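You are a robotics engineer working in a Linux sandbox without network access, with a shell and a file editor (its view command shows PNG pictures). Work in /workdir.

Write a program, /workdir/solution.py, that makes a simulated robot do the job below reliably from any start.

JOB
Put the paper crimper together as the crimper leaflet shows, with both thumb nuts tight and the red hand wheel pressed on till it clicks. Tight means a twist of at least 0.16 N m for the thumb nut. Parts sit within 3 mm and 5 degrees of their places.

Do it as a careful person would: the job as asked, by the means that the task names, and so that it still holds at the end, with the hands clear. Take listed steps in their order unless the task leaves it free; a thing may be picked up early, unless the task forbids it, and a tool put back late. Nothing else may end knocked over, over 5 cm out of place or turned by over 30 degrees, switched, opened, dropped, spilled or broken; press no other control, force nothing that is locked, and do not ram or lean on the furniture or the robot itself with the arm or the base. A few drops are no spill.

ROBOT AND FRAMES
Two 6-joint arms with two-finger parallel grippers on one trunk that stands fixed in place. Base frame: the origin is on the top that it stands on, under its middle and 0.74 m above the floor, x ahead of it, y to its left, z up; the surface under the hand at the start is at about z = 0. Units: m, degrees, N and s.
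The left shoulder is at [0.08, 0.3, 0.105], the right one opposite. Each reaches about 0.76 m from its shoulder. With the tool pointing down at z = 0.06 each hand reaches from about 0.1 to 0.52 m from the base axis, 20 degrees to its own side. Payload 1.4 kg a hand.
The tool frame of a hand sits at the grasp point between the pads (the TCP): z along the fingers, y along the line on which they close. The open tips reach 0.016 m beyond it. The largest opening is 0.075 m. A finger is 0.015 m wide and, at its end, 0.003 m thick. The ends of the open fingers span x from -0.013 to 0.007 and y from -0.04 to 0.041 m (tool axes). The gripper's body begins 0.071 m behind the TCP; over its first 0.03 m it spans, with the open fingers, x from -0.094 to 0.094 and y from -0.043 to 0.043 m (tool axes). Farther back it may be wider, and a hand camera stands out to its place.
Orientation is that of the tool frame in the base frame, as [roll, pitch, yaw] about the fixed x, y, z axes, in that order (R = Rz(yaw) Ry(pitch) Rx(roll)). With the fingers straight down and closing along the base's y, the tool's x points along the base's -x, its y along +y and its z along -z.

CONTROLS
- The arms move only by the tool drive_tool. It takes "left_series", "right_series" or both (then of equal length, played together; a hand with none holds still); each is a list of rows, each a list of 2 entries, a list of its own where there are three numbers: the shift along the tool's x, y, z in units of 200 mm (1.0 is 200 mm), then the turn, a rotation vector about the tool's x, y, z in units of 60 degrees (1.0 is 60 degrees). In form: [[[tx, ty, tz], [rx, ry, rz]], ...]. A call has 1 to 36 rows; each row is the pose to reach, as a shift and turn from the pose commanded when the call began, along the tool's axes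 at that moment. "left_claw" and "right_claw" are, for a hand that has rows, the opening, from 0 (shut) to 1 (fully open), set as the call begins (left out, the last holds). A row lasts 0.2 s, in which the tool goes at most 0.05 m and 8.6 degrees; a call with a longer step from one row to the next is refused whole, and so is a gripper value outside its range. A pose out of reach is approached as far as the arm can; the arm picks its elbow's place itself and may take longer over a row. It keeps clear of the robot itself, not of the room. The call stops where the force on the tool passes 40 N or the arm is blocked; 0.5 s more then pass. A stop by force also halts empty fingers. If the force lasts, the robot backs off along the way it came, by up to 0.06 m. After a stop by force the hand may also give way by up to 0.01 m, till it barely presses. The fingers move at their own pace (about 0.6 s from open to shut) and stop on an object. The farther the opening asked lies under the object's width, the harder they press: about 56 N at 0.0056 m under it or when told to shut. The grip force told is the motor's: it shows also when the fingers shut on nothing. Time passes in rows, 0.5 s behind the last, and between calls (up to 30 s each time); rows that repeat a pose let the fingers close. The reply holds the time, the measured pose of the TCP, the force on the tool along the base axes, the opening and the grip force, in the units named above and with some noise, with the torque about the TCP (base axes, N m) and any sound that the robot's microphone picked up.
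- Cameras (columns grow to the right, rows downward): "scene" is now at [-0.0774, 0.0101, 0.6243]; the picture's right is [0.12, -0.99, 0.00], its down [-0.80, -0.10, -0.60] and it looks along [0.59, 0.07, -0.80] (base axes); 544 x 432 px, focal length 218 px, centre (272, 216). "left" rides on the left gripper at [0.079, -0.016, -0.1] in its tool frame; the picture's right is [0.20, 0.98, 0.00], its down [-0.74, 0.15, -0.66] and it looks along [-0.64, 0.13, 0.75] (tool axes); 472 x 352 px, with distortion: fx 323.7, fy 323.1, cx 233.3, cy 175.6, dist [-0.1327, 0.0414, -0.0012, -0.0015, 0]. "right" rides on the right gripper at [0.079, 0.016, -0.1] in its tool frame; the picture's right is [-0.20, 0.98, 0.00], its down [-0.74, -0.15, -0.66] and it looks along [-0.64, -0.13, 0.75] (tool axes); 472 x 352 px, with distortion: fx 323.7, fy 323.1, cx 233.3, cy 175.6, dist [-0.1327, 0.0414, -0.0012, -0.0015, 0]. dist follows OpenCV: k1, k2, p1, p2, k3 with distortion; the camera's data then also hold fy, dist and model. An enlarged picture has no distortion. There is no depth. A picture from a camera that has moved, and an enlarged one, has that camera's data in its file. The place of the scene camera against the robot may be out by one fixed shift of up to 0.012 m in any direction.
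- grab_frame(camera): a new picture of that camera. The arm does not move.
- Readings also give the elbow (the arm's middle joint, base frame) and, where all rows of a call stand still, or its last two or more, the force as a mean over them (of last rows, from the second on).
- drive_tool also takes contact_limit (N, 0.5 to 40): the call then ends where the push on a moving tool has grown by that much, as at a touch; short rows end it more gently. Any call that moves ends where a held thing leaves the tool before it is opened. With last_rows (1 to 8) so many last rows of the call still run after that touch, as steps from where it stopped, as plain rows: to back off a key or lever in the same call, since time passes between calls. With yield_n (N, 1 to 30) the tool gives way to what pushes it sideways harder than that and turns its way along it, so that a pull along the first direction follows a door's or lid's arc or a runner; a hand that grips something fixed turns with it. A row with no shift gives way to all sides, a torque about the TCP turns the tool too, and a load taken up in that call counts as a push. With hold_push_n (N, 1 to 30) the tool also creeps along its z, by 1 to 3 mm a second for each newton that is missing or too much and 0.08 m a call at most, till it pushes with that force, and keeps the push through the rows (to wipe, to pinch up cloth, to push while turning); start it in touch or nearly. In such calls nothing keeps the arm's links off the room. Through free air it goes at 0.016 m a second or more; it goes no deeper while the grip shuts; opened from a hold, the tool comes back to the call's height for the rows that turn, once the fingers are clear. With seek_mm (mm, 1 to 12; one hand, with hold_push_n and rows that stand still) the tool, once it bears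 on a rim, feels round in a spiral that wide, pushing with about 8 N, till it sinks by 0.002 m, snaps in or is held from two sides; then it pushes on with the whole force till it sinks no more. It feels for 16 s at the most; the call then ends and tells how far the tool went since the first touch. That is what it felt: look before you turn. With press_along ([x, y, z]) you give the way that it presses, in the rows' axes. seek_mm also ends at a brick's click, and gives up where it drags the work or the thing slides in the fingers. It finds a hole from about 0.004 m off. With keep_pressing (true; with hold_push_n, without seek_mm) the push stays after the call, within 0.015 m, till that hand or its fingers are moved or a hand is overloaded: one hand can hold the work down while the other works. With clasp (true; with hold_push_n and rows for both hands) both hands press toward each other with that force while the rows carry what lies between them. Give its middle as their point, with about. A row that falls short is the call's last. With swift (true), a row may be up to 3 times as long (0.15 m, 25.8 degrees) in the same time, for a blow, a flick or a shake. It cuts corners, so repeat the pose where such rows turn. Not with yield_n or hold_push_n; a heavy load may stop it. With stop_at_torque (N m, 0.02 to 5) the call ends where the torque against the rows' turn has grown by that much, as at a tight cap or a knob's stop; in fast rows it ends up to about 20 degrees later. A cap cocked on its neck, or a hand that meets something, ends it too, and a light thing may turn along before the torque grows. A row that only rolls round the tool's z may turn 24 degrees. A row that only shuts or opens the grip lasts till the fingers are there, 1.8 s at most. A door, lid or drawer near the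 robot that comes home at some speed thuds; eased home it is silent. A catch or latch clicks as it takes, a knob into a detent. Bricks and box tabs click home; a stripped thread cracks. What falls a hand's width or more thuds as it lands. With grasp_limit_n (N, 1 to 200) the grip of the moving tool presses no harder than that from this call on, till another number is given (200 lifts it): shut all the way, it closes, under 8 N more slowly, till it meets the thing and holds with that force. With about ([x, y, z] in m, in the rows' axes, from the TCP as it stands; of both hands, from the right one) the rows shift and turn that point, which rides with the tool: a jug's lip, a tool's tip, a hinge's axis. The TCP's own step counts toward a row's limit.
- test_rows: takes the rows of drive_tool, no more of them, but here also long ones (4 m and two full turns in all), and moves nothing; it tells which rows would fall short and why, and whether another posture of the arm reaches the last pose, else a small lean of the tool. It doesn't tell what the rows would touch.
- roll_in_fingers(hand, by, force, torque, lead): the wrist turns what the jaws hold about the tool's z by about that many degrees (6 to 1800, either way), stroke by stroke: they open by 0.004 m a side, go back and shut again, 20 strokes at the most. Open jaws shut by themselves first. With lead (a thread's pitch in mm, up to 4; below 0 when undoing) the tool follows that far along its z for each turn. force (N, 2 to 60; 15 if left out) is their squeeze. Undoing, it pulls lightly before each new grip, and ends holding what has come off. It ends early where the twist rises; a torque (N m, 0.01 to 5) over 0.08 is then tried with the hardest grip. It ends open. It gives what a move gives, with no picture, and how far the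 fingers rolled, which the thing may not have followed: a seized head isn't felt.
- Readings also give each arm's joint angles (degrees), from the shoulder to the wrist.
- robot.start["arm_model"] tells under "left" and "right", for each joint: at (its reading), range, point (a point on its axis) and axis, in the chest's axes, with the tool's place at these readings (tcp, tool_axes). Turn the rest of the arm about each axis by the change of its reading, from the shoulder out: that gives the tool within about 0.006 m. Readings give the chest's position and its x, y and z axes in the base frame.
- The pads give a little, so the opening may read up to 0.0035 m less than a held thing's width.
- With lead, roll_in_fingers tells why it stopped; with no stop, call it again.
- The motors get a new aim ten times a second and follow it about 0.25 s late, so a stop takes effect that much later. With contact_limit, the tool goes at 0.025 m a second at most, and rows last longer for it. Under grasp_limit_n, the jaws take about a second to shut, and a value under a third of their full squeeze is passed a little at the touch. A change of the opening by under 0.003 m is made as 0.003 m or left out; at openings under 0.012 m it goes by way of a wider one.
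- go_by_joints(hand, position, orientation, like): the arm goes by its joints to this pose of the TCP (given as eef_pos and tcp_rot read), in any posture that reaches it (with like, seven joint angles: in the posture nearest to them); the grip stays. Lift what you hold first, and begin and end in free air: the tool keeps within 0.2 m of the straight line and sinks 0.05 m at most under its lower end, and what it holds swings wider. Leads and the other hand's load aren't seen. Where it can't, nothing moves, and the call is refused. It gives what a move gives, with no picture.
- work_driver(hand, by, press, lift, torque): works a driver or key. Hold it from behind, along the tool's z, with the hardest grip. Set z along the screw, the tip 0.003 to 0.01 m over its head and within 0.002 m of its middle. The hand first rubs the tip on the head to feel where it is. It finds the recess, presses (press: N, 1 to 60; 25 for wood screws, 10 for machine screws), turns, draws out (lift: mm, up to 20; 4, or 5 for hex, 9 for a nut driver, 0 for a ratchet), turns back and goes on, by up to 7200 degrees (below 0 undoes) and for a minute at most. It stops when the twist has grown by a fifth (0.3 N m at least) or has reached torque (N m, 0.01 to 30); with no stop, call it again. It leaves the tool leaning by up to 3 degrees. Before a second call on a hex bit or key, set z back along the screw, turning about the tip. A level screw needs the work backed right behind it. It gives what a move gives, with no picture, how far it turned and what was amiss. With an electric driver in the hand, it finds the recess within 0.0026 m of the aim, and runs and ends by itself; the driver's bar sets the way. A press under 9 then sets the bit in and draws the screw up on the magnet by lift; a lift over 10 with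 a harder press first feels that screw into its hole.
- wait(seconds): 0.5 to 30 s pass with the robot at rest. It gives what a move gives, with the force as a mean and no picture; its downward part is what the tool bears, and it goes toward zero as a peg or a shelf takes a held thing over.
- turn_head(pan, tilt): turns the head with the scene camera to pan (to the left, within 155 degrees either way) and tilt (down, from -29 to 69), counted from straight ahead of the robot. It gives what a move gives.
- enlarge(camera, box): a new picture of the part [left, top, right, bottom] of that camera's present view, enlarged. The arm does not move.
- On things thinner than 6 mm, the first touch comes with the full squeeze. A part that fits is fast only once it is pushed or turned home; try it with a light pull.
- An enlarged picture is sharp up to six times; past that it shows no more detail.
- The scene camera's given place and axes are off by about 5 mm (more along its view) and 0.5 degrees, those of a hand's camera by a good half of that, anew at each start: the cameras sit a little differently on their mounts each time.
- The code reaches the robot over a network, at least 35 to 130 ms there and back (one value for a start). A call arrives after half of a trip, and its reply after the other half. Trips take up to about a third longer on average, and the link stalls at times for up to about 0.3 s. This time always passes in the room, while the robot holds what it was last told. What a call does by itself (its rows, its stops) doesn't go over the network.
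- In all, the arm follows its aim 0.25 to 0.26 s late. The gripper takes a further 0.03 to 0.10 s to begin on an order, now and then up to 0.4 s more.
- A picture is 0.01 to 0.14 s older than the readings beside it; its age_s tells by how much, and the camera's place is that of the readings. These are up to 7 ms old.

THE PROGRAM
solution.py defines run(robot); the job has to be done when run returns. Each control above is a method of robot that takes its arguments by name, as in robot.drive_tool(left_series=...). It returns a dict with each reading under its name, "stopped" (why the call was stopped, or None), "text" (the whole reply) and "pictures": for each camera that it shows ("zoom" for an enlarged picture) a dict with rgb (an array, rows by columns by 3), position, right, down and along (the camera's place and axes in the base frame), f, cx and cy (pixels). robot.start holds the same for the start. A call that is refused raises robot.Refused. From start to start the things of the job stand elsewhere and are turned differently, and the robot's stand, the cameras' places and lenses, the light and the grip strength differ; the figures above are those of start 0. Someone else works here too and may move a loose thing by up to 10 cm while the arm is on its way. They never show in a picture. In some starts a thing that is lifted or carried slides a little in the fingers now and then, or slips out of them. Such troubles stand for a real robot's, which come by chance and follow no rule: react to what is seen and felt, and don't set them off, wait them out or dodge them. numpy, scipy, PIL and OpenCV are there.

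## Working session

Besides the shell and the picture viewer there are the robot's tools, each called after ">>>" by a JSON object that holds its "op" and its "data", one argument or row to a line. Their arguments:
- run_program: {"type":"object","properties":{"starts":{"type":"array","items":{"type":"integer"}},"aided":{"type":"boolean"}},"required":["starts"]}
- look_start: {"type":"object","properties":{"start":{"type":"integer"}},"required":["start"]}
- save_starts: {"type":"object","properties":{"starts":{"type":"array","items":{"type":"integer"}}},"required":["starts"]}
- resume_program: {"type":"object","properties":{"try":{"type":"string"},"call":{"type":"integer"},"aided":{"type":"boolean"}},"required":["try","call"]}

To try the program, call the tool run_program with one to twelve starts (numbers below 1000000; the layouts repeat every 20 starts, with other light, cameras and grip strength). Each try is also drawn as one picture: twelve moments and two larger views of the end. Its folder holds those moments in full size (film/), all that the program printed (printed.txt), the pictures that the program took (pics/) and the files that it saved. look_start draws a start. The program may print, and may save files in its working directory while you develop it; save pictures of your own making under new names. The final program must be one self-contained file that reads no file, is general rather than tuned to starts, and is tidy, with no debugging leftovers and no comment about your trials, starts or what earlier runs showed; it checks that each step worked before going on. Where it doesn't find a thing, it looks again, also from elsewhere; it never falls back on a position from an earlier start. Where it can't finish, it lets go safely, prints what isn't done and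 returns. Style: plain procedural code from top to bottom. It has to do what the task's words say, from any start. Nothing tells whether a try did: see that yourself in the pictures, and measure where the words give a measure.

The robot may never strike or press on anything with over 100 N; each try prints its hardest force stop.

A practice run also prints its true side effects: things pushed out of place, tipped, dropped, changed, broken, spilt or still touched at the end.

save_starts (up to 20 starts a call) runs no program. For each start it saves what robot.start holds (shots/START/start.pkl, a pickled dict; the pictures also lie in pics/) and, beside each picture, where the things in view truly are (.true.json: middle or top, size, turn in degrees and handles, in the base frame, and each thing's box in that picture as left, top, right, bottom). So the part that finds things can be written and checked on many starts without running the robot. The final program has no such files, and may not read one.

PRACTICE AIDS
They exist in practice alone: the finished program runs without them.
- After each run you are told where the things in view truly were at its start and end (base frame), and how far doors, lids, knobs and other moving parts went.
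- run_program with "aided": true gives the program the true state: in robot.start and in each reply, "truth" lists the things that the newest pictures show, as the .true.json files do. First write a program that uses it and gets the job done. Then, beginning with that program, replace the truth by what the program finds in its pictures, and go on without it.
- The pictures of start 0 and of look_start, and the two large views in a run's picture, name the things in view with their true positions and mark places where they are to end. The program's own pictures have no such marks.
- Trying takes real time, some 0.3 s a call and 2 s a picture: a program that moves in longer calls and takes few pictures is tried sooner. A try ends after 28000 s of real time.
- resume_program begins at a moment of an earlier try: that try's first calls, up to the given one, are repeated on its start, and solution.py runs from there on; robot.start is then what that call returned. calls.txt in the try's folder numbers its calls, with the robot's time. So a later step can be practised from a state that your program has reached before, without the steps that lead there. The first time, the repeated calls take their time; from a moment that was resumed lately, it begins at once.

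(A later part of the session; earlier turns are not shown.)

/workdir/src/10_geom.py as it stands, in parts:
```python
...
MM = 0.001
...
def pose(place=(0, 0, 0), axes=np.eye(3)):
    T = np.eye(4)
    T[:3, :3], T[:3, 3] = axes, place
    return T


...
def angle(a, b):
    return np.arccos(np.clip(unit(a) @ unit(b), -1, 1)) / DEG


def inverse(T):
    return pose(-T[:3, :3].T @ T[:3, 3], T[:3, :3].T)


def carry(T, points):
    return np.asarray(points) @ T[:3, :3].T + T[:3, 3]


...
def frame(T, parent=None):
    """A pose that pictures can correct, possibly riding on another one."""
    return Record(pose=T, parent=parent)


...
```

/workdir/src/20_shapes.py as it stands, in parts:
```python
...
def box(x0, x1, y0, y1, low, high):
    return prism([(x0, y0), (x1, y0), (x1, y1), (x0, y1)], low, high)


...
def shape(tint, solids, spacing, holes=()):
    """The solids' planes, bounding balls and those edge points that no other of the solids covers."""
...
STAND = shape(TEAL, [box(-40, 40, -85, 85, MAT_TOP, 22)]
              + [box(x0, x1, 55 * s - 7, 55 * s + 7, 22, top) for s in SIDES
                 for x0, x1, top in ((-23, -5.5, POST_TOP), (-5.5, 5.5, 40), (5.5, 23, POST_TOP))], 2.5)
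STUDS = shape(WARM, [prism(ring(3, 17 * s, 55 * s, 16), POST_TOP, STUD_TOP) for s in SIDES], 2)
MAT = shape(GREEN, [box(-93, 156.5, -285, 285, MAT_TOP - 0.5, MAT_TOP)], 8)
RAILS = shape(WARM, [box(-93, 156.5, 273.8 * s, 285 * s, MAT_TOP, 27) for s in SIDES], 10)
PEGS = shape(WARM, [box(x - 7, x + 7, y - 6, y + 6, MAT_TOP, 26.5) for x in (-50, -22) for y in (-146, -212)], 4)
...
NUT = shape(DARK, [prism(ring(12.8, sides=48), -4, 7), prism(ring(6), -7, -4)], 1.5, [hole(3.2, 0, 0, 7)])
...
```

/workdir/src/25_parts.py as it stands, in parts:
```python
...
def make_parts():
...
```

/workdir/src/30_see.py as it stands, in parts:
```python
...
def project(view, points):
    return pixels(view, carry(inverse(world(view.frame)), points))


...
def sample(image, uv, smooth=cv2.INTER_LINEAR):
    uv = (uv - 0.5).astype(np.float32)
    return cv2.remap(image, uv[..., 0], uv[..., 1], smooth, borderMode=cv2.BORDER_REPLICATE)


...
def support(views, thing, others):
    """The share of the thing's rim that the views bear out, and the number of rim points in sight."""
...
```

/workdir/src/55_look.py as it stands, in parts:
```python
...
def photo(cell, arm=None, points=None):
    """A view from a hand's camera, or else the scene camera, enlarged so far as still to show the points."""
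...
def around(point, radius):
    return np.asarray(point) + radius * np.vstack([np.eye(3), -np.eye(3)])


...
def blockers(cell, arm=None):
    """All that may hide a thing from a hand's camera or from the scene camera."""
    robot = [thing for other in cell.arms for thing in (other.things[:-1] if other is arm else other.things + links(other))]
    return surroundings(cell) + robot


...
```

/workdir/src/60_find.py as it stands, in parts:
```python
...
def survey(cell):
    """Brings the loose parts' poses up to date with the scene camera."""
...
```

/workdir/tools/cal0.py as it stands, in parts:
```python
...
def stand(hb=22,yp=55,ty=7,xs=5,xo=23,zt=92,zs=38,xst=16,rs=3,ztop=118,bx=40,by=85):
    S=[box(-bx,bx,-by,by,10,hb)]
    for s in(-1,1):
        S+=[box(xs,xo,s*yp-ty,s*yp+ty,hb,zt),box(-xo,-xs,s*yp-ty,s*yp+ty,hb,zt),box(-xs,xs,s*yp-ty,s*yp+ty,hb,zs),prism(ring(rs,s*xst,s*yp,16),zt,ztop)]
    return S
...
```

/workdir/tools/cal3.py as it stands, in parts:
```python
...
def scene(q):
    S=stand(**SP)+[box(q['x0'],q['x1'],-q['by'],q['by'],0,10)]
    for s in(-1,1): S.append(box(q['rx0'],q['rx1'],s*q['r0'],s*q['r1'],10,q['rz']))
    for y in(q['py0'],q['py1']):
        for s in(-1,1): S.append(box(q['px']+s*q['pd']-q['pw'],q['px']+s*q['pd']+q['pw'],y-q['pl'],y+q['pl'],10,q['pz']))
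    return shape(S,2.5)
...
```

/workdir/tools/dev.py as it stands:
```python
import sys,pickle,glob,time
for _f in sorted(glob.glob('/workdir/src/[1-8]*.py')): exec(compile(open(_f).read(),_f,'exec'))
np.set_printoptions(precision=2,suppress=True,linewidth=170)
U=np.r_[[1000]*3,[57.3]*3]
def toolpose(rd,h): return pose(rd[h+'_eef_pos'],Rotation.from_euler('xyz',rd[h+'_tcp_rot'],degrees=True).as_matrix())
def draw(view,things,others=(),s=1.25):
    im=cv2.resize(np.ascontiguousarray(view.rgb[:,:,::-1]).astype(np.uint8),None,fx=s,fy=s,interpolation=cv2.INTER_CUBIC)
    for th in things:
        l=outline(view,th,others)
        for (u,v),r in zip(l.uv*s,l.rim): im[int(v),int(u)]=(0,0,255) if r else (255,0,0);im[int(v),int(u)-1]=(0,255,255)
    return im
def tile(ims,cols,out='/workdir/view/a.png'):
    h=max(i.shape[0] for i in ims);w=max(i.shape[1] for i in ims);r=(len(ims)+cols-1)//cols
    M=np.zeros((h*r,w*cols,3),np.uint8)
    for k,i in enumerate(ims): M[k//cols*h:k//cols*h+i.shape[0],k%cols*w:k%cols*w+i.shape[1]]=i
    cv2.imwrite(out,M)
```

View /workdir/view/a.png

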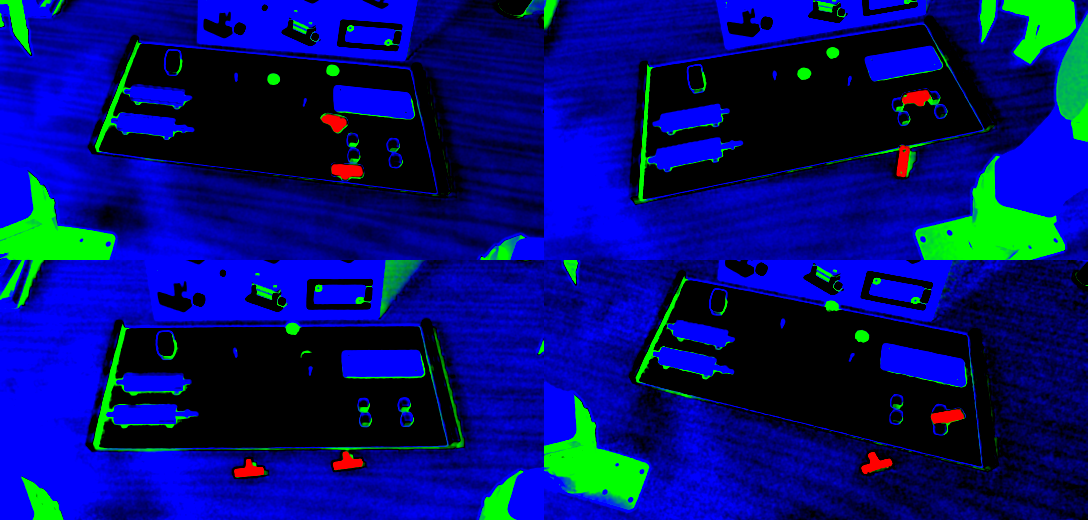

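>>> {"op": "run_program", "data": {
  "starts": [1,4,6,10,12,13,14,15,16,18]
}}

```text
start 1: the program ran to its end; ended at 10 s after 15 calls; force stops 0; side effects: none; picture: runs/010_start1/film.png
truly, at the start (base frame, m): driving roller middle [0.265, 0.19, 0.024], turned 11.0 degrees; idler roller middle [0.327, 0.196, 0.024], turned -5.0 degrees; pressure block middle [0.309, -0.119, 0.022], turned 137.0 degrees; pressure block middle [0.223, -0.131, 0.023], turned -177.0 degrees; bridge plate middle [0.363, -0.186, 0.023], turned -90.0 degrees; thumb nut middle [0.429, -0.119, 0.017], turned 165.0 degrees; thumb nut middle [0.393, -0.008, 0.017], turned 139.0 degrees; hand wheel middle [0.404, 0.186, 0.03], turned -180.0 degrees; crimper leaflet middle [0.579, -0.055, 0.133], turned -89.0 degrees; crimper stand middle [0.305, 0.0, 0.064], turned -90.0 degrees; crimper project board middle [0.337, 0.0, 0.014], turned -90.0 degrees; purple scrapbook album middle [0.617, 0.575, 0.048], turned -95.0 degrees; grey scrapbook album middle [0.617, 0.575, 0.016], turned -87.0 degrees; red twine spool middle [0.677, -0.53, 0.04], turned 90.0 degrees; green twine spool middle [0.637, -0.61, 0.04], turned 90.0 degrees
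truly, at the end (base frame, m): driving roller middle [0.265, 0.19, 0.024], turned 11.0 degrees; idler roller middle [0.327, 0.196, 0.024], turned -5.0 degrees; pressure block middle [0.309, -0.119, 0.022], turned 137.0 degrees; pressure block middle [0.223, -0.131, 0.023], turned -177.0 degrees; bridge plate middle [0.363, -0.186, 0.023], turned -90.0 degrees; thumb nut middle [0.429, -0.119, 0.017], turned 165.0 degrees; thumb nut middle [0.393, -0.008, 0.017], turned 139.0 degrees; hand wheel middle [0.404, 0.186, 0.03], turned -180.0 degrees; purple scrapbook album middle [0.617, 0.575, 0.048], turned -95.0 degrees; grey scrapbook album middle [0.617, 0.575, 0.016], turned -87.0 degrees; green twine spool middle [0.637, -0.61, 0.04], turned 90.0 degrees; red twine spool middle [0.677, -0.53, 0.04], turned 90.0 degrees; crimper stand middle [0.305, 0.0, 0.064], turned -90.0 degrees; crimper project board middle [0.337, 0.0, 0.014], turned -90.0 degrees
True 6

start 4: the program ran to its end; ended at 9 s after 15 calls; force stops 0; side effects: none; picture: runs/010_start4/film.png
truly, at the start (base frame, m): driving roller middle [0.265, 0.19, 0.024], turned 11.0 degrees; idler roller middle [0.327, 0.196, 0.024], turned -5.0 degrees; pressure block middle [0.202, -0.122, 0.013], turned 131.0 degrees; pressure block middle [0.246, -0.201, 0.024], turned -144.0 degrees; bridge plate middle [0.363, -0.186, 0.023], turned -90.0 degrees; thumb nut middle [0.446, 0.046, 0.017], turned -80.0 degrees; thumb nut middle [0.434, -0.156, 0.017], turned -99.0 degrees; hand wheel middle [0.404, 0.186, 0.03], turned -180.0 degrees; crimper leaflet middle [0.584, 0.051, 0.133], turned -92.0 degrees; crimper stand middle [0.305, 0.0, 0.064], turned -90.0 degrees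; crimper project board middle [0.337, 0.0, 0.014], turned -90.0 degrees; purple scrapbook album middle [0.617, 0.575, 0.048], turned -95.0 degrees; grey scrapbook album middle [0.617, 0.575, 0.016], turned -87.0 degrees; red twine spool middle [0.677, -0.53, 0.04], turned 90.0 degrees; green twine spool middle [0.637, -0.61, 0.04], turned 90.0 degrees
truly, at the end (base frame, m): driving roller middle [0.265, 0.19, 0.024], turned 11.0 degrees; idler roller middle [0.327, 0.196, 0.024], turned -5.0 degrees; pressure block middle [0.202, -0.122, 0.013], turned 131.0 degrees; pressure block middle [0.246, -0.201, 0.024], turned -144.0 degrees; bridge plate middle [0.363, -0.186, 0.023], turned -90.0 degrees; thumb nut middle [0.446, 0.046, 0.017], turned -80.0 degrees; thumb nut middle [0.434, -0.156, 0.017], turned -99.0 degrees; hand wheel middle [0.404, 0.186, 0.03], turned -180.0 degrees; purple scrapbook album middle [0.617, 0.575, 0.048], turned -95.0 degrees; grey scrapbook album middle [0.617, 0.575, 0.016], turned -87.0 degrees; green twine spool middle [0.637, -0.61, 0.04], turned 90.0 degrees; red twine spool middle [0.677, -0.53, 0.04], turned 90.0 degrees; crimper stand middle [0.305, 0.0, 0.064], turned -90.0 degrees
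True 6

start 6: the program ran to its end; ended at 10 s after 17 calls; force stops 0; side effects: none; picture: runs/010_start6/film.png
truly, at the start (base frame, m): driving roller middle [0.265, 0.19, 0.024], turned 9.0 degrees; idler roller middle [0.327, 0.196, 0.024], turned -7.0 degrees; pressure block middle [0.219, -0.056, 0.023], turned 91.0 degrees; pressure block middle [0.184, -0.109, 0.007], turned -163.0 degrees; bridge plate middle [0.363, -0.186, 0.023], turned -90.0 degrees; thumb nut middle [0.385, -0.075, 0.017], turned 121.0 degrees; thumb nut middle [0.388, 0.049, 0.017], turned -95.0 degrees; hand wheel middle [0.404, 0.186, 0.03], turned -180.0 degrees; crimper stand middle [0.305, 0.0, 0.064], turned -90.0 degrees; crimper project board middle [0.337, 0.0, 0.014], turned -90.0 degrees; crimper leaflet middle [0.586, -0.014, 0.133], turned -87.0 degrees; purple scrapbook album middle [0.617, 0.575, 0.048], turned -95.0 degrees; grey scrapbook album middle [0.617, 0.575, 0.016], turned -87.0 degrees; red twine spool middle [0.677, -0.53, 0.04], turned 90.0 degrees; green twine spool middle [0.637, -0.61, 0.04], turned 90.0 degrees
truly, at the end (base frame, m): driving roller middle [0.265, 0.19, 0.024], turned 9.0 degrees; idler roller middle [0.327, 0.196, 0.024], turned -7.0 degrees; pressure block middle [0.219, -0.056, 0.023], turned 91.0 degrees; pressure block middle [0.184, -0.109, 0.007], turned -163.0 degrees; bridge plate middle [0.363, -0.186, 0.023], turned -90.0 degrees; thumb nut middle [0.385, -0.075, 0.017], turned 121.0 degrees; thumb nut middle [0.388, 0.049, 0.017], turned -95.0 degrees; hand wheel middle [0.404, 0.186, 0.03], turned -180.0 degrees; purple scrapbook album middle [0.617, 0.575, 0.048], turned -95.0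 degrees; grey scrapbook album middle [0.617, 0.575, 0.016], turned -87.0 degrees; green twine spool middle [0.637, -0.61, 0.04], turned 90.0 degrees; red twine spool middle [0.677, -0.53, 0.04], turned 90.0 degrees; crimper stand middle [0.305, 0.0, 0.064], turned -90.0 degrees; crimper project board middle [0.337, 0.0, 0.014], turned -90.0 degrees
True 8

start 10: the program ran to its end; ended at 9 s after 15 calls; force stops 0; side effects: none; picture: runs/010_start10/film.png
truly, at the start (base frame, m): driving roller middle [0.265, 0.09, 0.024], turned 11.0 degrees; idler roller middle [0.327, 0.096, 0.024], turned -6.0 degrees; pressure block middle [0.191, -0.22, 0.012], turned 65.0 degrees; pressure block middle [0.284, -0.283, 0.022], turned 152.0 degrees; bridge plate middle [0.363, -0.286, 0.023], turned -90.0 degrees; thumb nut middle [0.379, -0.103, 0.017], turned 48.0 degrees; thumb nut middle [0.416, -0.166, 0.017], turned -134.0 degrees; hand wheel middle [0.404, 0.086, 0.03], turned -180.0 degrees; crimper leaflet middle [0.583, -0.176, 0.133], turned -89.0 degrees; crimper project board middle [0.337, -0.1, 0.014], turned -90.0 degrees; crimper stand middle [0.305, -0.1, 0.064], turned -90.0 degrees; purple scrapbook album middle [0.617, 0.475, 0.048], turned -95.0 degrees; grey scrapbook album middle [0.617, 0.475, 0.016], turned -87.0 degrees; red twine spool middle [0.677, -0.63, 0.04], turned 90.0 degrees
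truly, at the end (base frame, m): driving roller middle [0.265, 0.09, 0.024], turned 11.0 degrees; idler roller middle [0.327, 0.096, 0.024], turned -6.0 degrees; pressure block middle [0.191, -0.22, 0.012], turned 65.0 degrees; pressure block middle [0.284, -0.283, 0.022], turned 152.0 degrees; bridge plate middle [0.363, -0.286, 0.023], turned -90.0 degrees; thumb nut middle [0.379, -0.103, 0.017], turned 48.0 degrees; thumb nut middle [0.416, -0.166, 0.017], turned -134.0 degrees; hand wheel middle [0.404, 0.086, 0.03], turned -180.0 degrees; crimper stand middle [0.305, -0.1, 0.064], turned -90.0 degrees; crimper project board middle [0.337, -0.1, 0.014], turned -90.0 degrees; purple scrapbook album middle [0.617, 0.475, 0.048], turned -95.0 degrees; grey scrapbook album middle [0.617, 0.475, 0.016], turned -87.0 degrees; crimper leaflet middle [0.583, -0.176, 0.133], turned -89.0 degrees
True 6

start 12: the program ran to its end; ended at 9 s after 15 calls; force stops 0; side effects: none; picture: runs/010_start12/film.png
truly, at the start (base frame, m): driving roller middle [0.265, 0.19, 0.024], turned 10.0 degrees; idler roller middle [0.327, 0.196, 0.024], turned -8.0 degrees; pressure block middle [0.192, -0.113, 0.007], turned -172.0 degrees; pressure block middle [0.18, 0.037, 0.007], turned -176.0 degrees; bridge plate middle [0.363, -0.186, 0.023], turned -90.0 degrees; thumb nut middle [0.445, -0.035, 0.017], turned -111.0 degrees; hand wheel middle [0.404, 0.186, 0.03], turned -180.0 degrees; crimper stand middle [0.305, 0.0, 0.064], turned -90.0 degrees; crimper project board middle [0.337, 0.0, 0.014], turned -90.0 degrees; crimper leaflet middle [0.58, 0.012, 0.133], turned -90.0 degrees; purple scrapbook album middle [0.617, 0.575, 0.048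], turned -95.0 degrees; grey scrapbook album middle [0.617, 0.575, 0.016], turned -87.0 degrees; red twine spool middle [0.677, -0.53, 0.04], turned 90.0 degrees; green twine spool middle [0.637, -0.61, 0.04], turned 90.0 degrees
truly, at the end (base frame, m): driving roller middle [0.265, 0.19, 0.024], turned 10.0 degrees; idler roller middle [0.327, 0.196, 0.024], turned -8.0 degrees; pressure block middle [0.192, -0.113, 0.007], turned -172.0 degrees; pressure block middle [0.18, 0.037, 0.007], turned -176.0 degrees; bridge plate middle [0.363, -0.186, 0.023], turned -90.0 degrees; thumb nut middle [0.445, -0.035, 0.017], turned -111.0 degrees; hand wheel middle [0.404, 0.186, 0.03], turned -180.0 degrees; purple scrapbook album middle [0.617, 0.575, 0.048], turned -95.0 degrees; grey scrapbook album middle [0.617, 0.575, 0.016], turned -87.0 degrees; green twine spool middle [0.637, -0.61, 0.04], turned 90.0 degrees; red twine spool middle [0.677, -0.53, 0.04], turned 90.0 degrees; crimper stand middle [0.305, 0.0, 0.064], turned -90.0 degrees; crimper project board middle [0.337, 0.0, 0.014], turned -90.0 degrees
True 6

start 13: the program ran to its end; ended at 9 s after 17 calls; force stops 0; side effects: none; picture: runs/010_start13/film.png
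truly, at the start (base frame, m): driving roller middle [0.215, 0.19, 0.024], turned 9.0 degrees; idler roller middle [0.277, 0.196, 0.024], turned -7.0 degrees; pressure block middle [0.174, 0.108, 0.023], turned -19.0 degrees; pressure block middle [0.25, -0.12, 0.022], turned -29.0 degrees; bridge plate middle [0.313, -0.186, 0.023], turned -90.0 degrees; thumb nut middle [0.371, -0.206, 0.017], turned -14.0 degrees; thumb nut middle [0.391, -0.164, 0.017], turned 177.0 degrees; hand wheel middle [0.354, 0.186, 0.03], turned -180.0 degrees; crimper leaflet middle [0.533, -0.01, 0.133], turned -88.0 degrees; crimper project board middle [0.287, 0.0, 0.014], turned -90.0 degrees; purple scrapbook album middle [0.567, 0.575, 0.048], turned -95.0 degrees; crimper stand middle [0.255, 0.0, 0.064], turned -90.0 degrees; red twine spool middle [0.627, -0.53, 0.04], turned 90.0 degrees; grey scrapbook album middle [0.567, 0.575, 0.016], turned -87.0 degrees; green twine spool middle [0.587, -0.61, 0.04], turned 90.0 degrees
truly, at the end (base frame, m): driving roller middle [0.215, 0.19, 0.024], turned 9.0 degrees; idler roller middle [0.277, 0.196, 0.024], turned -7.0 degrees; pressure block middle [0.174, 0.108, 0.023], turned -19.0 degrees; pressure block middle [0.25, -0.12, 0.022], turned -29.0 degrees; bridge plate middle [0.313, -0.186, 0.023], turned -90.0 degrees; thumb nut middle [0.371, -0.206, 0.017], turned -14.0 degrees; thumb nut middle [0.391, -0.164, 0.017], turned 177.0 degrees; hand wheel middle [0.354, 0.186, 0.03], turned -180.0 degrees; purple scrapbook album middle [0.567, 0.575, 0.048], turned -95.0 degrees; grey scrapbook album middle [0.567, 0.575, 0.016], turned -87.0 degrees; green twine spool middle [0.587, -0.61, 0.04], turned 90.0 degrees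; red twine spool middle [0.627, -0.53, 0.04], turned 90.0 degrees; crimper stand middle [0.255, 0.0, 0.064], turned -90.0 degrees; crimper project board middle [0.287, 0.0, 0.014], turned -90.0 degrees
True 8

start 14: the program ran to its end; ended at 9 s after 17 calls; force stops 0; side effects: none; picture: runs/010_start14/film.png
truly, at the start (base frame, m): driving roller middle [0.265, 0.19, 0.024], turned 11.0 degrees; idler roller middle [0.327, 0.196, 0.024], turned -6.0 degrees; pressure block middle [0.189, 0.005, 0.007], turned 164.0 degrees; pressure block middle [0.278, -0.179, 0.023], turned -109.0 degrees; bridge plate middle [0.363, -0.186, 0.023], turned -90.0 degrees; thumb nut middle [0.39, 0.023, 0.017], turned -112.0 degrees; thumb nut middle [0.416, -0.214, 0.017], turned 94.0 degrees; hand wheel middle [0.404, 0.186, 0.03], turned -180.0 degrees; crimper stand middle [0.305, 0.0, 0.064], turned -90.0 degrees; crimper project board middle [0.337, 0.0, 0.014], turned -90.0 degrees; crimper leaflet middle [0.577, 0.0, 0.133], turned -90.0 degrees; purple scrapbook album middle [0.617, 0.575, 0.048], turned -95.0 degrees; grey scrapbook album middle [0.617, 0.575, 0.016], turned -87.0 degrees; red twine spool middle [0.677, -0.53, 0.04], turned 90.0 degrees; green twine spool middle [0.637, -0.61, 0.04], turned 90.0 degrees
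truly, at the end (base frame, m): driving roller middle [0.265, 0.19, 0.024], turned 11.0 degrees; idler roller middle [0.327, 0.196, 0.024], turned -6.0 degrees; pressure block middle [0.189, 0.005, 0.007], turned 164.0 degrees; pressure block middle [0.278, -0.179, 0.023], turned -109.0 degrees; bridge plate middle [0.363, -0.186, 0.023], turned -90.0 degrees; thumb nut middle [0.39, 0.023, 0.017], turned -112.0 degrees; thumb nut middle [0.416, -0.214, 0.017], turned 94.0 degrees; hand wheel middle [0.404, 0.186, 0.03], turned -180.0 degrees; purple scrapbook album middle [0.617, 0.575, 0.048], turned -95.0 degrees; grey scrapbook album middle [0.617, 0.575, 0.016], turned -87.0 degrees; green twine spool middle [0.637, -0.61, 0.04], turned 90.0 degrees; crimper stand middle [0.305, 0.0, 0.064], turned -90.0 degrees; red twine spool middle [0.677, -0.53, 0.04], turned 90.0 degrees; crimper project board middle [0.337, 0.0, 0.014], turned -90.0 degrees
True 8

start 15: the program ran to its end; ended at 11 s after 18 calls; force stops 0; side effects: none; picture: runs/010_start15/film.png
truly, at the start (base frame, m): driving roller middle [0.265, 0.19, 0.024], turned 11.0 degrees; idler roller middle [0.327, 0.196, 0.024], turned -5.0 degrees; pressure block middle [0.269, -0.218, 0.026], turned 24.0 degrees; pressure block middle [0.182, -0.12, 0.007], turned -150.0 degrees; bridge plate middle [0.363, -0.186, 0.023], turned -90.0 degrees; thumb nut middle [0.398, -0.083, 0.017], turned -2.0 degrees; thumb nut middle [0.455, -0.023, 0.017], turned 1.0 degrees; hand wheel middle [0.404, 0.186, 0.03], turned -180.0 degrees; crimper stand middle [0.305, 0.0, 0.064], turned -90.0 degrees; crimper project board middle [0.337, 0.0, 0.014], turned -90.0 degrees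; crimper leaflet middle [0.577, 0.0, 0.133], turned -90.0 degrees; purple scrapbook album middle [0.617, 0.575, 0.048], turned -95.0 degrees; grey scrapbook album middle [0.617, 0.575, 0.016], turned -87.0 degrees; red twine spool middle [0.677, -0.53, 0.04], turned 90.0 degrees; green twine spool middle [0.637, -0.61, 0.04], turned 90.0 degrees
truly, at the end (base frame, m): driving roller middle [0.265, 0.19, 0.024], turned 11.0 degrees; idler roller middle [0.327, 0.196, 0.024], turned -5.0 degrees; pressure block middle [0.269, -0.218, 0.026], turned 24.0 degrees; pressure block middle [0.182, -0.12, 0.007], turned -150.0 degrees; bridge plate middle [0.363, -0.186, 0.023], turned -90.0 degrees; thumb nut middle [0.398, -0.083, 0.017], turned -2.0 degrees; thumb nut middle [0.455, -0.023, 0.017], turned 1.0 degrees; hand wheel middle [0.404, 0.186, 0.03], turned -180.0 degrees; purple scrapbook album middle [0.617, 0.575, 0.048], turned -95.0 degrees; grey scrapbook album middle [0.617, 0.575, 0.016], turned -87.0 degrees; green twine spool middle [0.637, -0.61, 0.04], turned 90.0 degrees; red twine spool middle [0.677, -0.53, 0.04], turned 90.0 degrees; crimper stand middle [0.305, 0.0, 0.064], turned -90.0 degrees; crimper project board middle [0.337, 0.0, 0.014], turned -90.0 degrees
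True 9

start 16: the program ran to its end; ended at 9 s after 17 calls; force stops 0; side effects: none; picture: runs/010_start16/film.png
truly, at the start (base frame, m): driving roller middle [0.265, 0.19, 0.024], turned 11.0 degrees; idler roller middle [0.327, 0.196, 0.024], turned -5.0 degrees; pressure block middle [0.224, -0.02, 0.023], turned -38.0 degrees; pressure block middle [0.31, -0.221, 0.022], turned 46.0 degrees; bridge plate middle [0.363, -0.186, 0.023], turned -90.0 degrees; thumb nut middle [0.453, -0.162, 0.017], turned 83.0 degrees; thumb nut middle [0.439, -0.041, 0.017], turned 131.0 degrees; hand wheel middle [0.404, 0.186, 0.03], turned -180.0 degrees; crimper stand middle [0.305, 0.0, 0.064], turned -90.0 degrees; crimper project board middle [0.337, 0.0, 0.014], turned -90.0 degrees; crimper leaflet middle [0.59, -0.031, 0.133], turned -86.0 degrees; purple scrapbook album middle [0.617, 0.575, 0.048], turned -95.0 degrees; grey scrapbook album middle [0.617, 0.575, 0.016], turned -87.0 degrees; red twine spool middle [0.677, -0.53, 0.04], turned 90.0 degrees; green twine spool middle [0.637, -0.61, 0.04], turned 90.0 degrees
truly, at the end (base frame, m): driving roller middle [0.265, 0.19, 0.024], turned 11.0 degrees; idler roller middle [0.327, 0.196, 0.024], turned -5.0 degrees; pressure block middle [0.224, -0.02, 0.023], turned -38.0 degrees; pressure block middle [0.31, -0.221, 0.022], turned 46.0 degrees; bridge plate middle [0.363, -0.186, 0.023], turned -90.0 degrees; thumb nut middle [0.453, -0.162, 0.017], turned 83.0 degrees; thumb nut middle [0.439, -0.041, 0.017], turned 131.0 degrees; hand wheel middle [0.404, 0.186, 0.03], turned -180.0 degrees; purple scrapbook album middle [0.617, 0.575, 0.048], turned -95.0 degrees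; grey scrapbook album middle [0.617, 0.575, 0.016], turned -87.0 degrees; green twine spool middle [0.637, -0.61, 0.04], turned 90.0 degrees; red twine spool middle [0.677, -0.53, 0.04], turned 90.0 degrees; crimper stand middle [0.305, 0.0, 0.064], turned -90.0 degrees; crimper project board middle [0.337, 0.0, 0.014], turned -90.0 degrees
True 8

start 18: the program ran to its end; ended at 9 s after 15 calls; force stops 0; side effects: none; picture: runs/010_start18/film.png
truly, at the start (base frame, m): driving roller middle [0.265, 0.24, 0.024], turned 12.0 degrees; idler roller middle [0.327, 0.246, 0.024], turned -4.0 degrees; pressure block middle [0.269, -0.096, 0.024], turned -90.0 degrees; pressure block middle [0.269, -0.162, 0.024], turned -90.0 degrees; bridge plate middle [0.363, -0.136, 0.023], turned -90.0 degrees; thumb nut middle [0.442, -0.015, 0.017], turned 46.0 degrees; thumb nut middle [0.382, -0.013, 0.017], turned -51.0 degrees; hand wheel middle [0.404, 0.236, 0.03], turned -180.0 degrees; crimper stand middle [0.305, 0.05, 0.064], turned -90.0 degrees; crimper project board middle [0.337, 0.05, 0.014], turned -90.0 degrees; crimper leaflet middle [0.577, 0.05, 0.133], turned -90.0 degrees; red twine spool middle [0.677, -0.48, 0.04], turned 90.0 degrees; green twine spool middle [0.637, -0.56, 0.04], turned 90.0 degrees; purple scrapbook album middle [0.617, 0.625, 0.048], turned -95.0 degrees; grey scrapbook album middle [0.617, 0.625, 0.016], turned -87.0 degrees
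truly, at the end (base frame, m): driving roller middle [0.265, 0.24, 0.024], turned 12.0 degrees; idler roller middle [0.327, 0.246, 0.024], turned -4.0 degrees; pressure block middle [0.269, -0.096, 0.024], turned -90.0 degrees; pressure block middle [0.269, -0.162, 0.024], turned -90.0 degrees; bridge plate middle [0.363, -0.136, 0.023], turned -90.0 degrees; thumb nut middle [0.442, -0.015, 0.017], turned 46.0 degrees; thumb nut middle [0.382, -0.013, 0.017], turned -51.0 degrees; hand wheel middle [0.404, 0.236, 0.03], turned -180.0 degrees; crimper stand middle [0.305, 0.05, 0.064], turned -90.0 degrees; green twine spool middle [0.637, -0.56, 0.04], turned 90.0 degrees; crimper project board middle [0.337, 0.05, 0.014], turned -90.0 degrees; purple scrapbook album middle [0.617, 0.625, 0.048], turned -95.0 degrees; grey scrapbook album middle [0.617, 0.625, 0.016], turned -87.0 degrees; red twine spool middle [0.677, -0.48, 0.04], turned 90.0 degrees
True 6
```

```bash
cd /workdir && cat >> tools/dev.py <<'E'
import json
class Mosaic:
    """fake robot: enlarge from a 6x mosaic"""
    def __init__(s,n):
        s.cell,M,s.full=pickle.load(open(f'/workdir/runs/010_start{n}/mosaic.pkl','rb'))
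        f=s.full;s.big=cv2.resize(f['rgb'],None,fx=6,fy=6,interpolation=cv2.INTER_CUBIC);s.n=0
        for b,p in M:
            k=6*f['f']/p['f'];A=np.array([[k,0,6*f['cx']-k*p['cx']+.5*k-.5],[0,k,6*f['cy']-k*p['cy']+.5*k-.5]])
            w=cv2.warpAffine(p['rgb'],A,s.big.shape[1::-1],flags=cv2.INTER_CUBIC);m=cv2.erode(cv2.warpAffine(np.ones(p['rgb'].shape[:2],np.uint8),A,s.big.shape[1::-1]),np.ones((7,7)))>0
            s.big[m]=w[m]
        c=s.cell;c.robot=s;c.parts=make_parts();c.fixture=[(form,c.stand) for form in (STAND,MAT,STUDS,RAILS,PEGS)]
        s.truth=json.load(open(glob.glob(f'/workdir/shots/{n}/pics/*scene.true.json')[0]))['things']
    def enlarge(s,camera,box):
        s.n+=1;p=dict(s.full);k=544/(box[2]-box[0]);c=s.big[6*box[1]:6*box[3],6*box[0]:6*box[2]]
        p['rgb']=cv2.resize(c,None,fx=k/6,fy=k/6,interpolation=cv2.INTER_AREA if k<6 else cv2.INTER_CUBIC);p['f']*=k;p['cx']=(p['cx']-box[0])*k;p['cy']=(p['cy']-box[1])*k
        return {'pictures':{'zoom':p}}
E
cat > /tmp/f.py <<'E'
import sys;sys.path.insert(0,'/workdir/tools')
from dev import *
from multiprocessing import Pool
def one(n):
    r=Mosaic(n);cell=r.cell;t=time.time();survey(cell);out=f'{n}: {time.time()-t:.0f}s {r.n}pics ';ims=[]
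    st=np.array([t['centre'] for t in r.truth if t['name']=='crimper stand'][0])*[1,1,0]
    for p in cell.parts:
        if not p.known: out+=f'| {p.name[:5]} -- ';continue
        T=inverse(cell.stand.pose)@p.frame.pose;mid=carry(T,(p.form.corners.max(0)+p.form.corners.min(0))/2)+st
        d=min([mid-t['centre'] for t in r.truth if t['name']==p.name],key=np.linalg.norm)*1000
        out+='| %s %.0f,%.0f,%.0f t%.0f %.2f '%(p.name[:2],*d,angle(T[:3,2],Z) if p.round_about[1]==0 else 90-angle(T[:3,1],Z),support([p.view],p.thing,blockers(cell))[0])
        uv=project(p.view,p.frame.pose[:3,3]).astype(int);im=draw(p.view,[p.thing],blockers(cell),2)
        if p.radius<.04: ims.append(im[max(2*uv[1]-100,0):2*uv[1]+100,max(2*uv[0]-100,0):2*uv[0]+100])
    return out,ims
if __name__=='__main__':
    ns=[int(a) for a in sys.argv[1:]] or [1,4,6,10,12,13,14,15,16,18]
    R=Pool(2).map(one,ns)
    for o,_ in R: print(o)
    tile([i for _,ims in R for i in (ims+[np.zeros((9,9,3),np.uint8)]*5)[1:5]],8)
E
OMP_NUM_THREADS=1 python3 /tmp/f.py
```

```text
1: 14s 9pics | dr 2,1,-2 t1 0.88 | id -4,-2,6 t-2 0.87 | br 0,-0,-1 t1 1.00 | ha -3,-1,4 t0 1.00 | pr -1,0,0 t39 1.00 | pr 1,-1,-2 t1 0.98 | th -3,1,6 t83 0.98 | th 1,1,7 t107 0.84 
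4: 13s 9pics | dr 1,1,-2 t1 0.88 | id -4,-2,6 t-1 0.87 | br -0,-0,-0 t1 1.00 | ha -3,-1,3 t0 1.00 | pr 0,-0,-1 t4 0.98 | pr 0,-0,-2 t0 0.98 | th -5,2,6 t87 0.90 | th -1,0,6 t65 0.79 
6: 13s 9pics | dr 1,1,-2 t1 0.87 | id -0,0,-0 t0 0.81 | br -0,-0,-0 t0 1.00 | ha -4,-1,4 t0 1.00 | pr -0,-1,-1 t5 0.99 | pr 0,-1,-1 t90 0.98 | th -2,1,6 t74 0.89 | th -1,0,6 t73 0.78 
10: 12s 9pics | dr 2,1,-3 t2 0.96 | id -1,-0,1 t-0 0.94 | br 1,-1,-2 t1 1.00 | ha 1,2,-3 t5 0.98 | pr -1,-1,0 t38 0.99 | pr -0,0,1 t39 0.99 | th -1,0,1 t0 0.84 | th -1,2,4 t81 0.95 
12: 15s 9pics | dr 1,1,-1 t1 0.83 | id -5,-2,7 t-1 0.87 | br -0,0,-0 t1 1.00 | ha -4,-1,4 t-0 1.00 | pr 0,-0,-0 t90 1.00 | pr 0,0,-2 t90 0.97 | th -2,0,5 t90 0.85 | th -65,-25,5 t85 0.88 
13: 14s 9pics | dr 2,1,-3 t1 0.91 | id -1,0,-1 t0 0.89 | br -0,-0,-0 t1 1.00 | ha -4,-1,5 t0 1.00 | pr -1,-0,0 t39 1.00 | pr -0,0,-1 t0 0.98 | th -1,1,2 t0 0.89 | th -2,2,6 t74 0.94 
14: 15s 9pics | dr -1,-0,-0 t0 0.86 | id -2,-1,3 t-0 0.86 | br -0,0,-0 t1 1.00 | ha -4,-1,4 t0 1.00 | pr -1,-1,-0 t3 1.00 | pr -0,0,-1 t90 1.00 | th -2,2,5 t75 0.95 | th -0,0,-0 t0 0.70 
15: 15s 9pics | dr 1,1,-1 t1 0.91 | id -3,-1,4 t-1 0.90 | br 0,-0,-0 t1 1.00 | ha -3,-1,4 t-0 1.00 | pr 3,-0,-5 t101 0.88 | pr 3,-1,-6 t95 0.90 | th -3,2,7 t81 0.93 | th -1,0,5 t65 0.95 
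16: 14s 9pics | dr 0,0,-1 t1 0.83 | id -3,-1,4 t-1 0.84 | br -0,-0,-0 t0 1.00 | ha -4,-1,4 t0 1.00 | pr -0,0,-1 t0 0.98 | pr 0,1,-0 t39 0.85 | th -2,1,5 t87 0.96 | th -1,0,1 t0 0.82 
18: 14s 9pics | dr 2,1,-2 t1 0.89 | id -2,-1,2 t-0 0.86 | br 0,-0,-1 t1 1.00 | ha -4,-2,4 t-0 1.00 | pr 0,-0,-1 t0 0.99 | pr 1,-1,-1 t0 1.00 | th 2,0,5 t111 0.89 | th 0,0,-1 t1 0.77 
```

```bash
cd /workdir && cat > /tmp/a.py <<'E'
import sys;sys.path.insert(0,'/workdir/tools')
from dev import *
ims=[]
for n in (4,12,14,18):
    r=Mosaic(n);cell=r.cell
    st=np.array([t['centre'] for t in r.truth if t['name']=='crimper stand'][0])*[1,1,0]
    for t in r.truth:
        if t['name']=='thumb nut':
            T=cell.stand.pose@pose(t['centre']-st);v=photo(cell,None,around(T[:3,3],.02));uv=(project(v,T[:3,3])*4).astype(int)
            v.rgb=255*(v.rgb/255)**.55
            im=draw(v,[(NUT,frame(T))],[],4);ims.append(im[uv[1]-130:uv[1]+130,uv[0]-130:uv[0]+130])
tile(ims,4)
E
python3 /tmp/a.py
```

```text
(no output)
```

View /workdir/view/a.png

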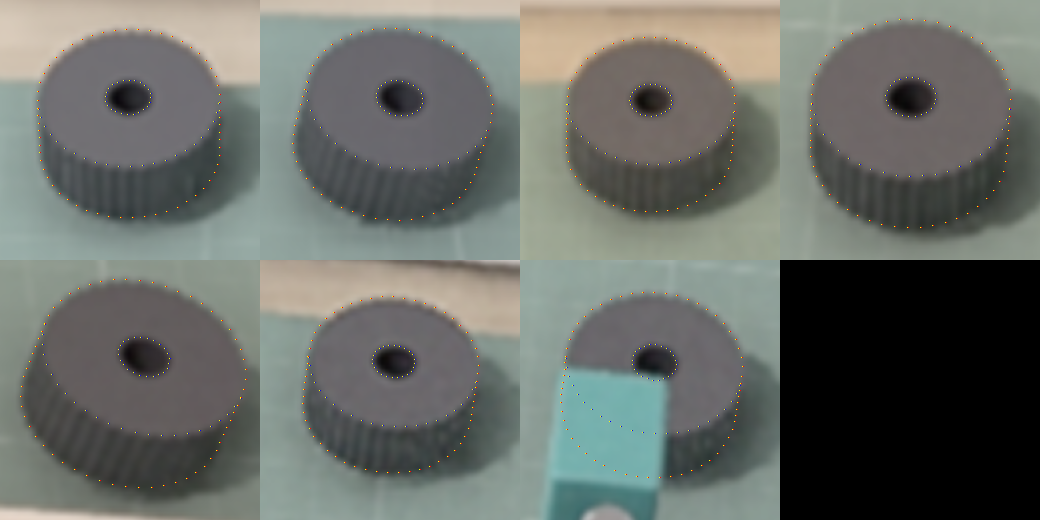

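```bash
cd /workdir && cat > /tmp/a.py <<'E'
import sys;sys.path.insert(0,'/workdir/tools')
from dev import *
for n in (1,4,6,10,12,13,14,15,16,18):
    r=Mosaic(n);cell=r.cell
    st=np.array([t['centre'] for t in r.truth if t['name']=='crimper stand'][0])*[1,1,0]
    t=[t for t in r.truth if t['name']=='thumb nut'][0]
    T=cell.stand.pose@pose(t['centre']-st);v=photo(cell,None,around(T[:3,3],.02))
    def c(P): return (sample(v.chroma,project(v,carry(T,np.array(P)*MM))[None])[0]-cell.lenses['scene'].mat_colour)
    top=c([[7*np.cos(a),7*np.sin(a),7] for a in range(6)]).mean(0)
    side=c([[-12.8*np.cos(a),12.8*np.sin(a),1] for a in np.arange(-1,1,.05)])
    sh=c([[r*np.cos(a),r*np.sin(a),-7] for a in np.arange(-2.4,-1.2,.1) for r in(14,16,18)]);sh=sh[np.argsort(sh[:,2])[:8]].mean(0)
    print(n,'top',top,'side',side.mean(0),side[:,2].max().round(2),'shadow',sh)
E
python3 /tmp/a.py
```

```text
1 top [ 0.23  0.12 -0.63] side [ 0.11  0.08 -1.28] -1.03 shadow [ 0.02  0.02 -1.15]
4 top [ 0.24  0.12 -0.65] side [ 0.08  0.08 -1.36] -1.05 shadow [ 0.01  0.01 -1.17]
6 top [ 0.23  0.12 -0.65] side [-0.13  0.07 -0.87] 0.02 shadow [ 0.02  0.01 -1.31]
10 top [ 0.24  0.12 -0.67] side [ 0.06  0.05 -1.43] -1.16 shadow [ 0.    0.02 -1.18]
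12 top [ 0.23  0.14 -0.66] side [ 0.1   0.07 -1.31] -1.02 shadow [ 0.02  0.02 -1.08]
13 top [ 0.23  0.15 -0.67] side [ 0.1   0.08 -1.23] -1.04 shadow [ 0.03  0.03 -1.06]
14 top [ 0.24  0.13 -0.65] side [ 0.05  0.05 -1.43] -1.13 shadow [ 0.02  0.   -1.22]
15 top [ 0.22  0.12 -0.65] side [ 0.1   0.09 -1.23] -1.01 shadow [ 0.02  0.   -1.17]
16 top [ 0.23  0.13 -0.68] side [ 0.11  0.08 -1.23] -1.0 shadow [ 0.05  0.02 -1.14]
18 top [ 0.23  0.13 -0.65] side [ 0.08  0.08 -1.29] -1.04 shadow [-0.    0.01 -1.19]
```

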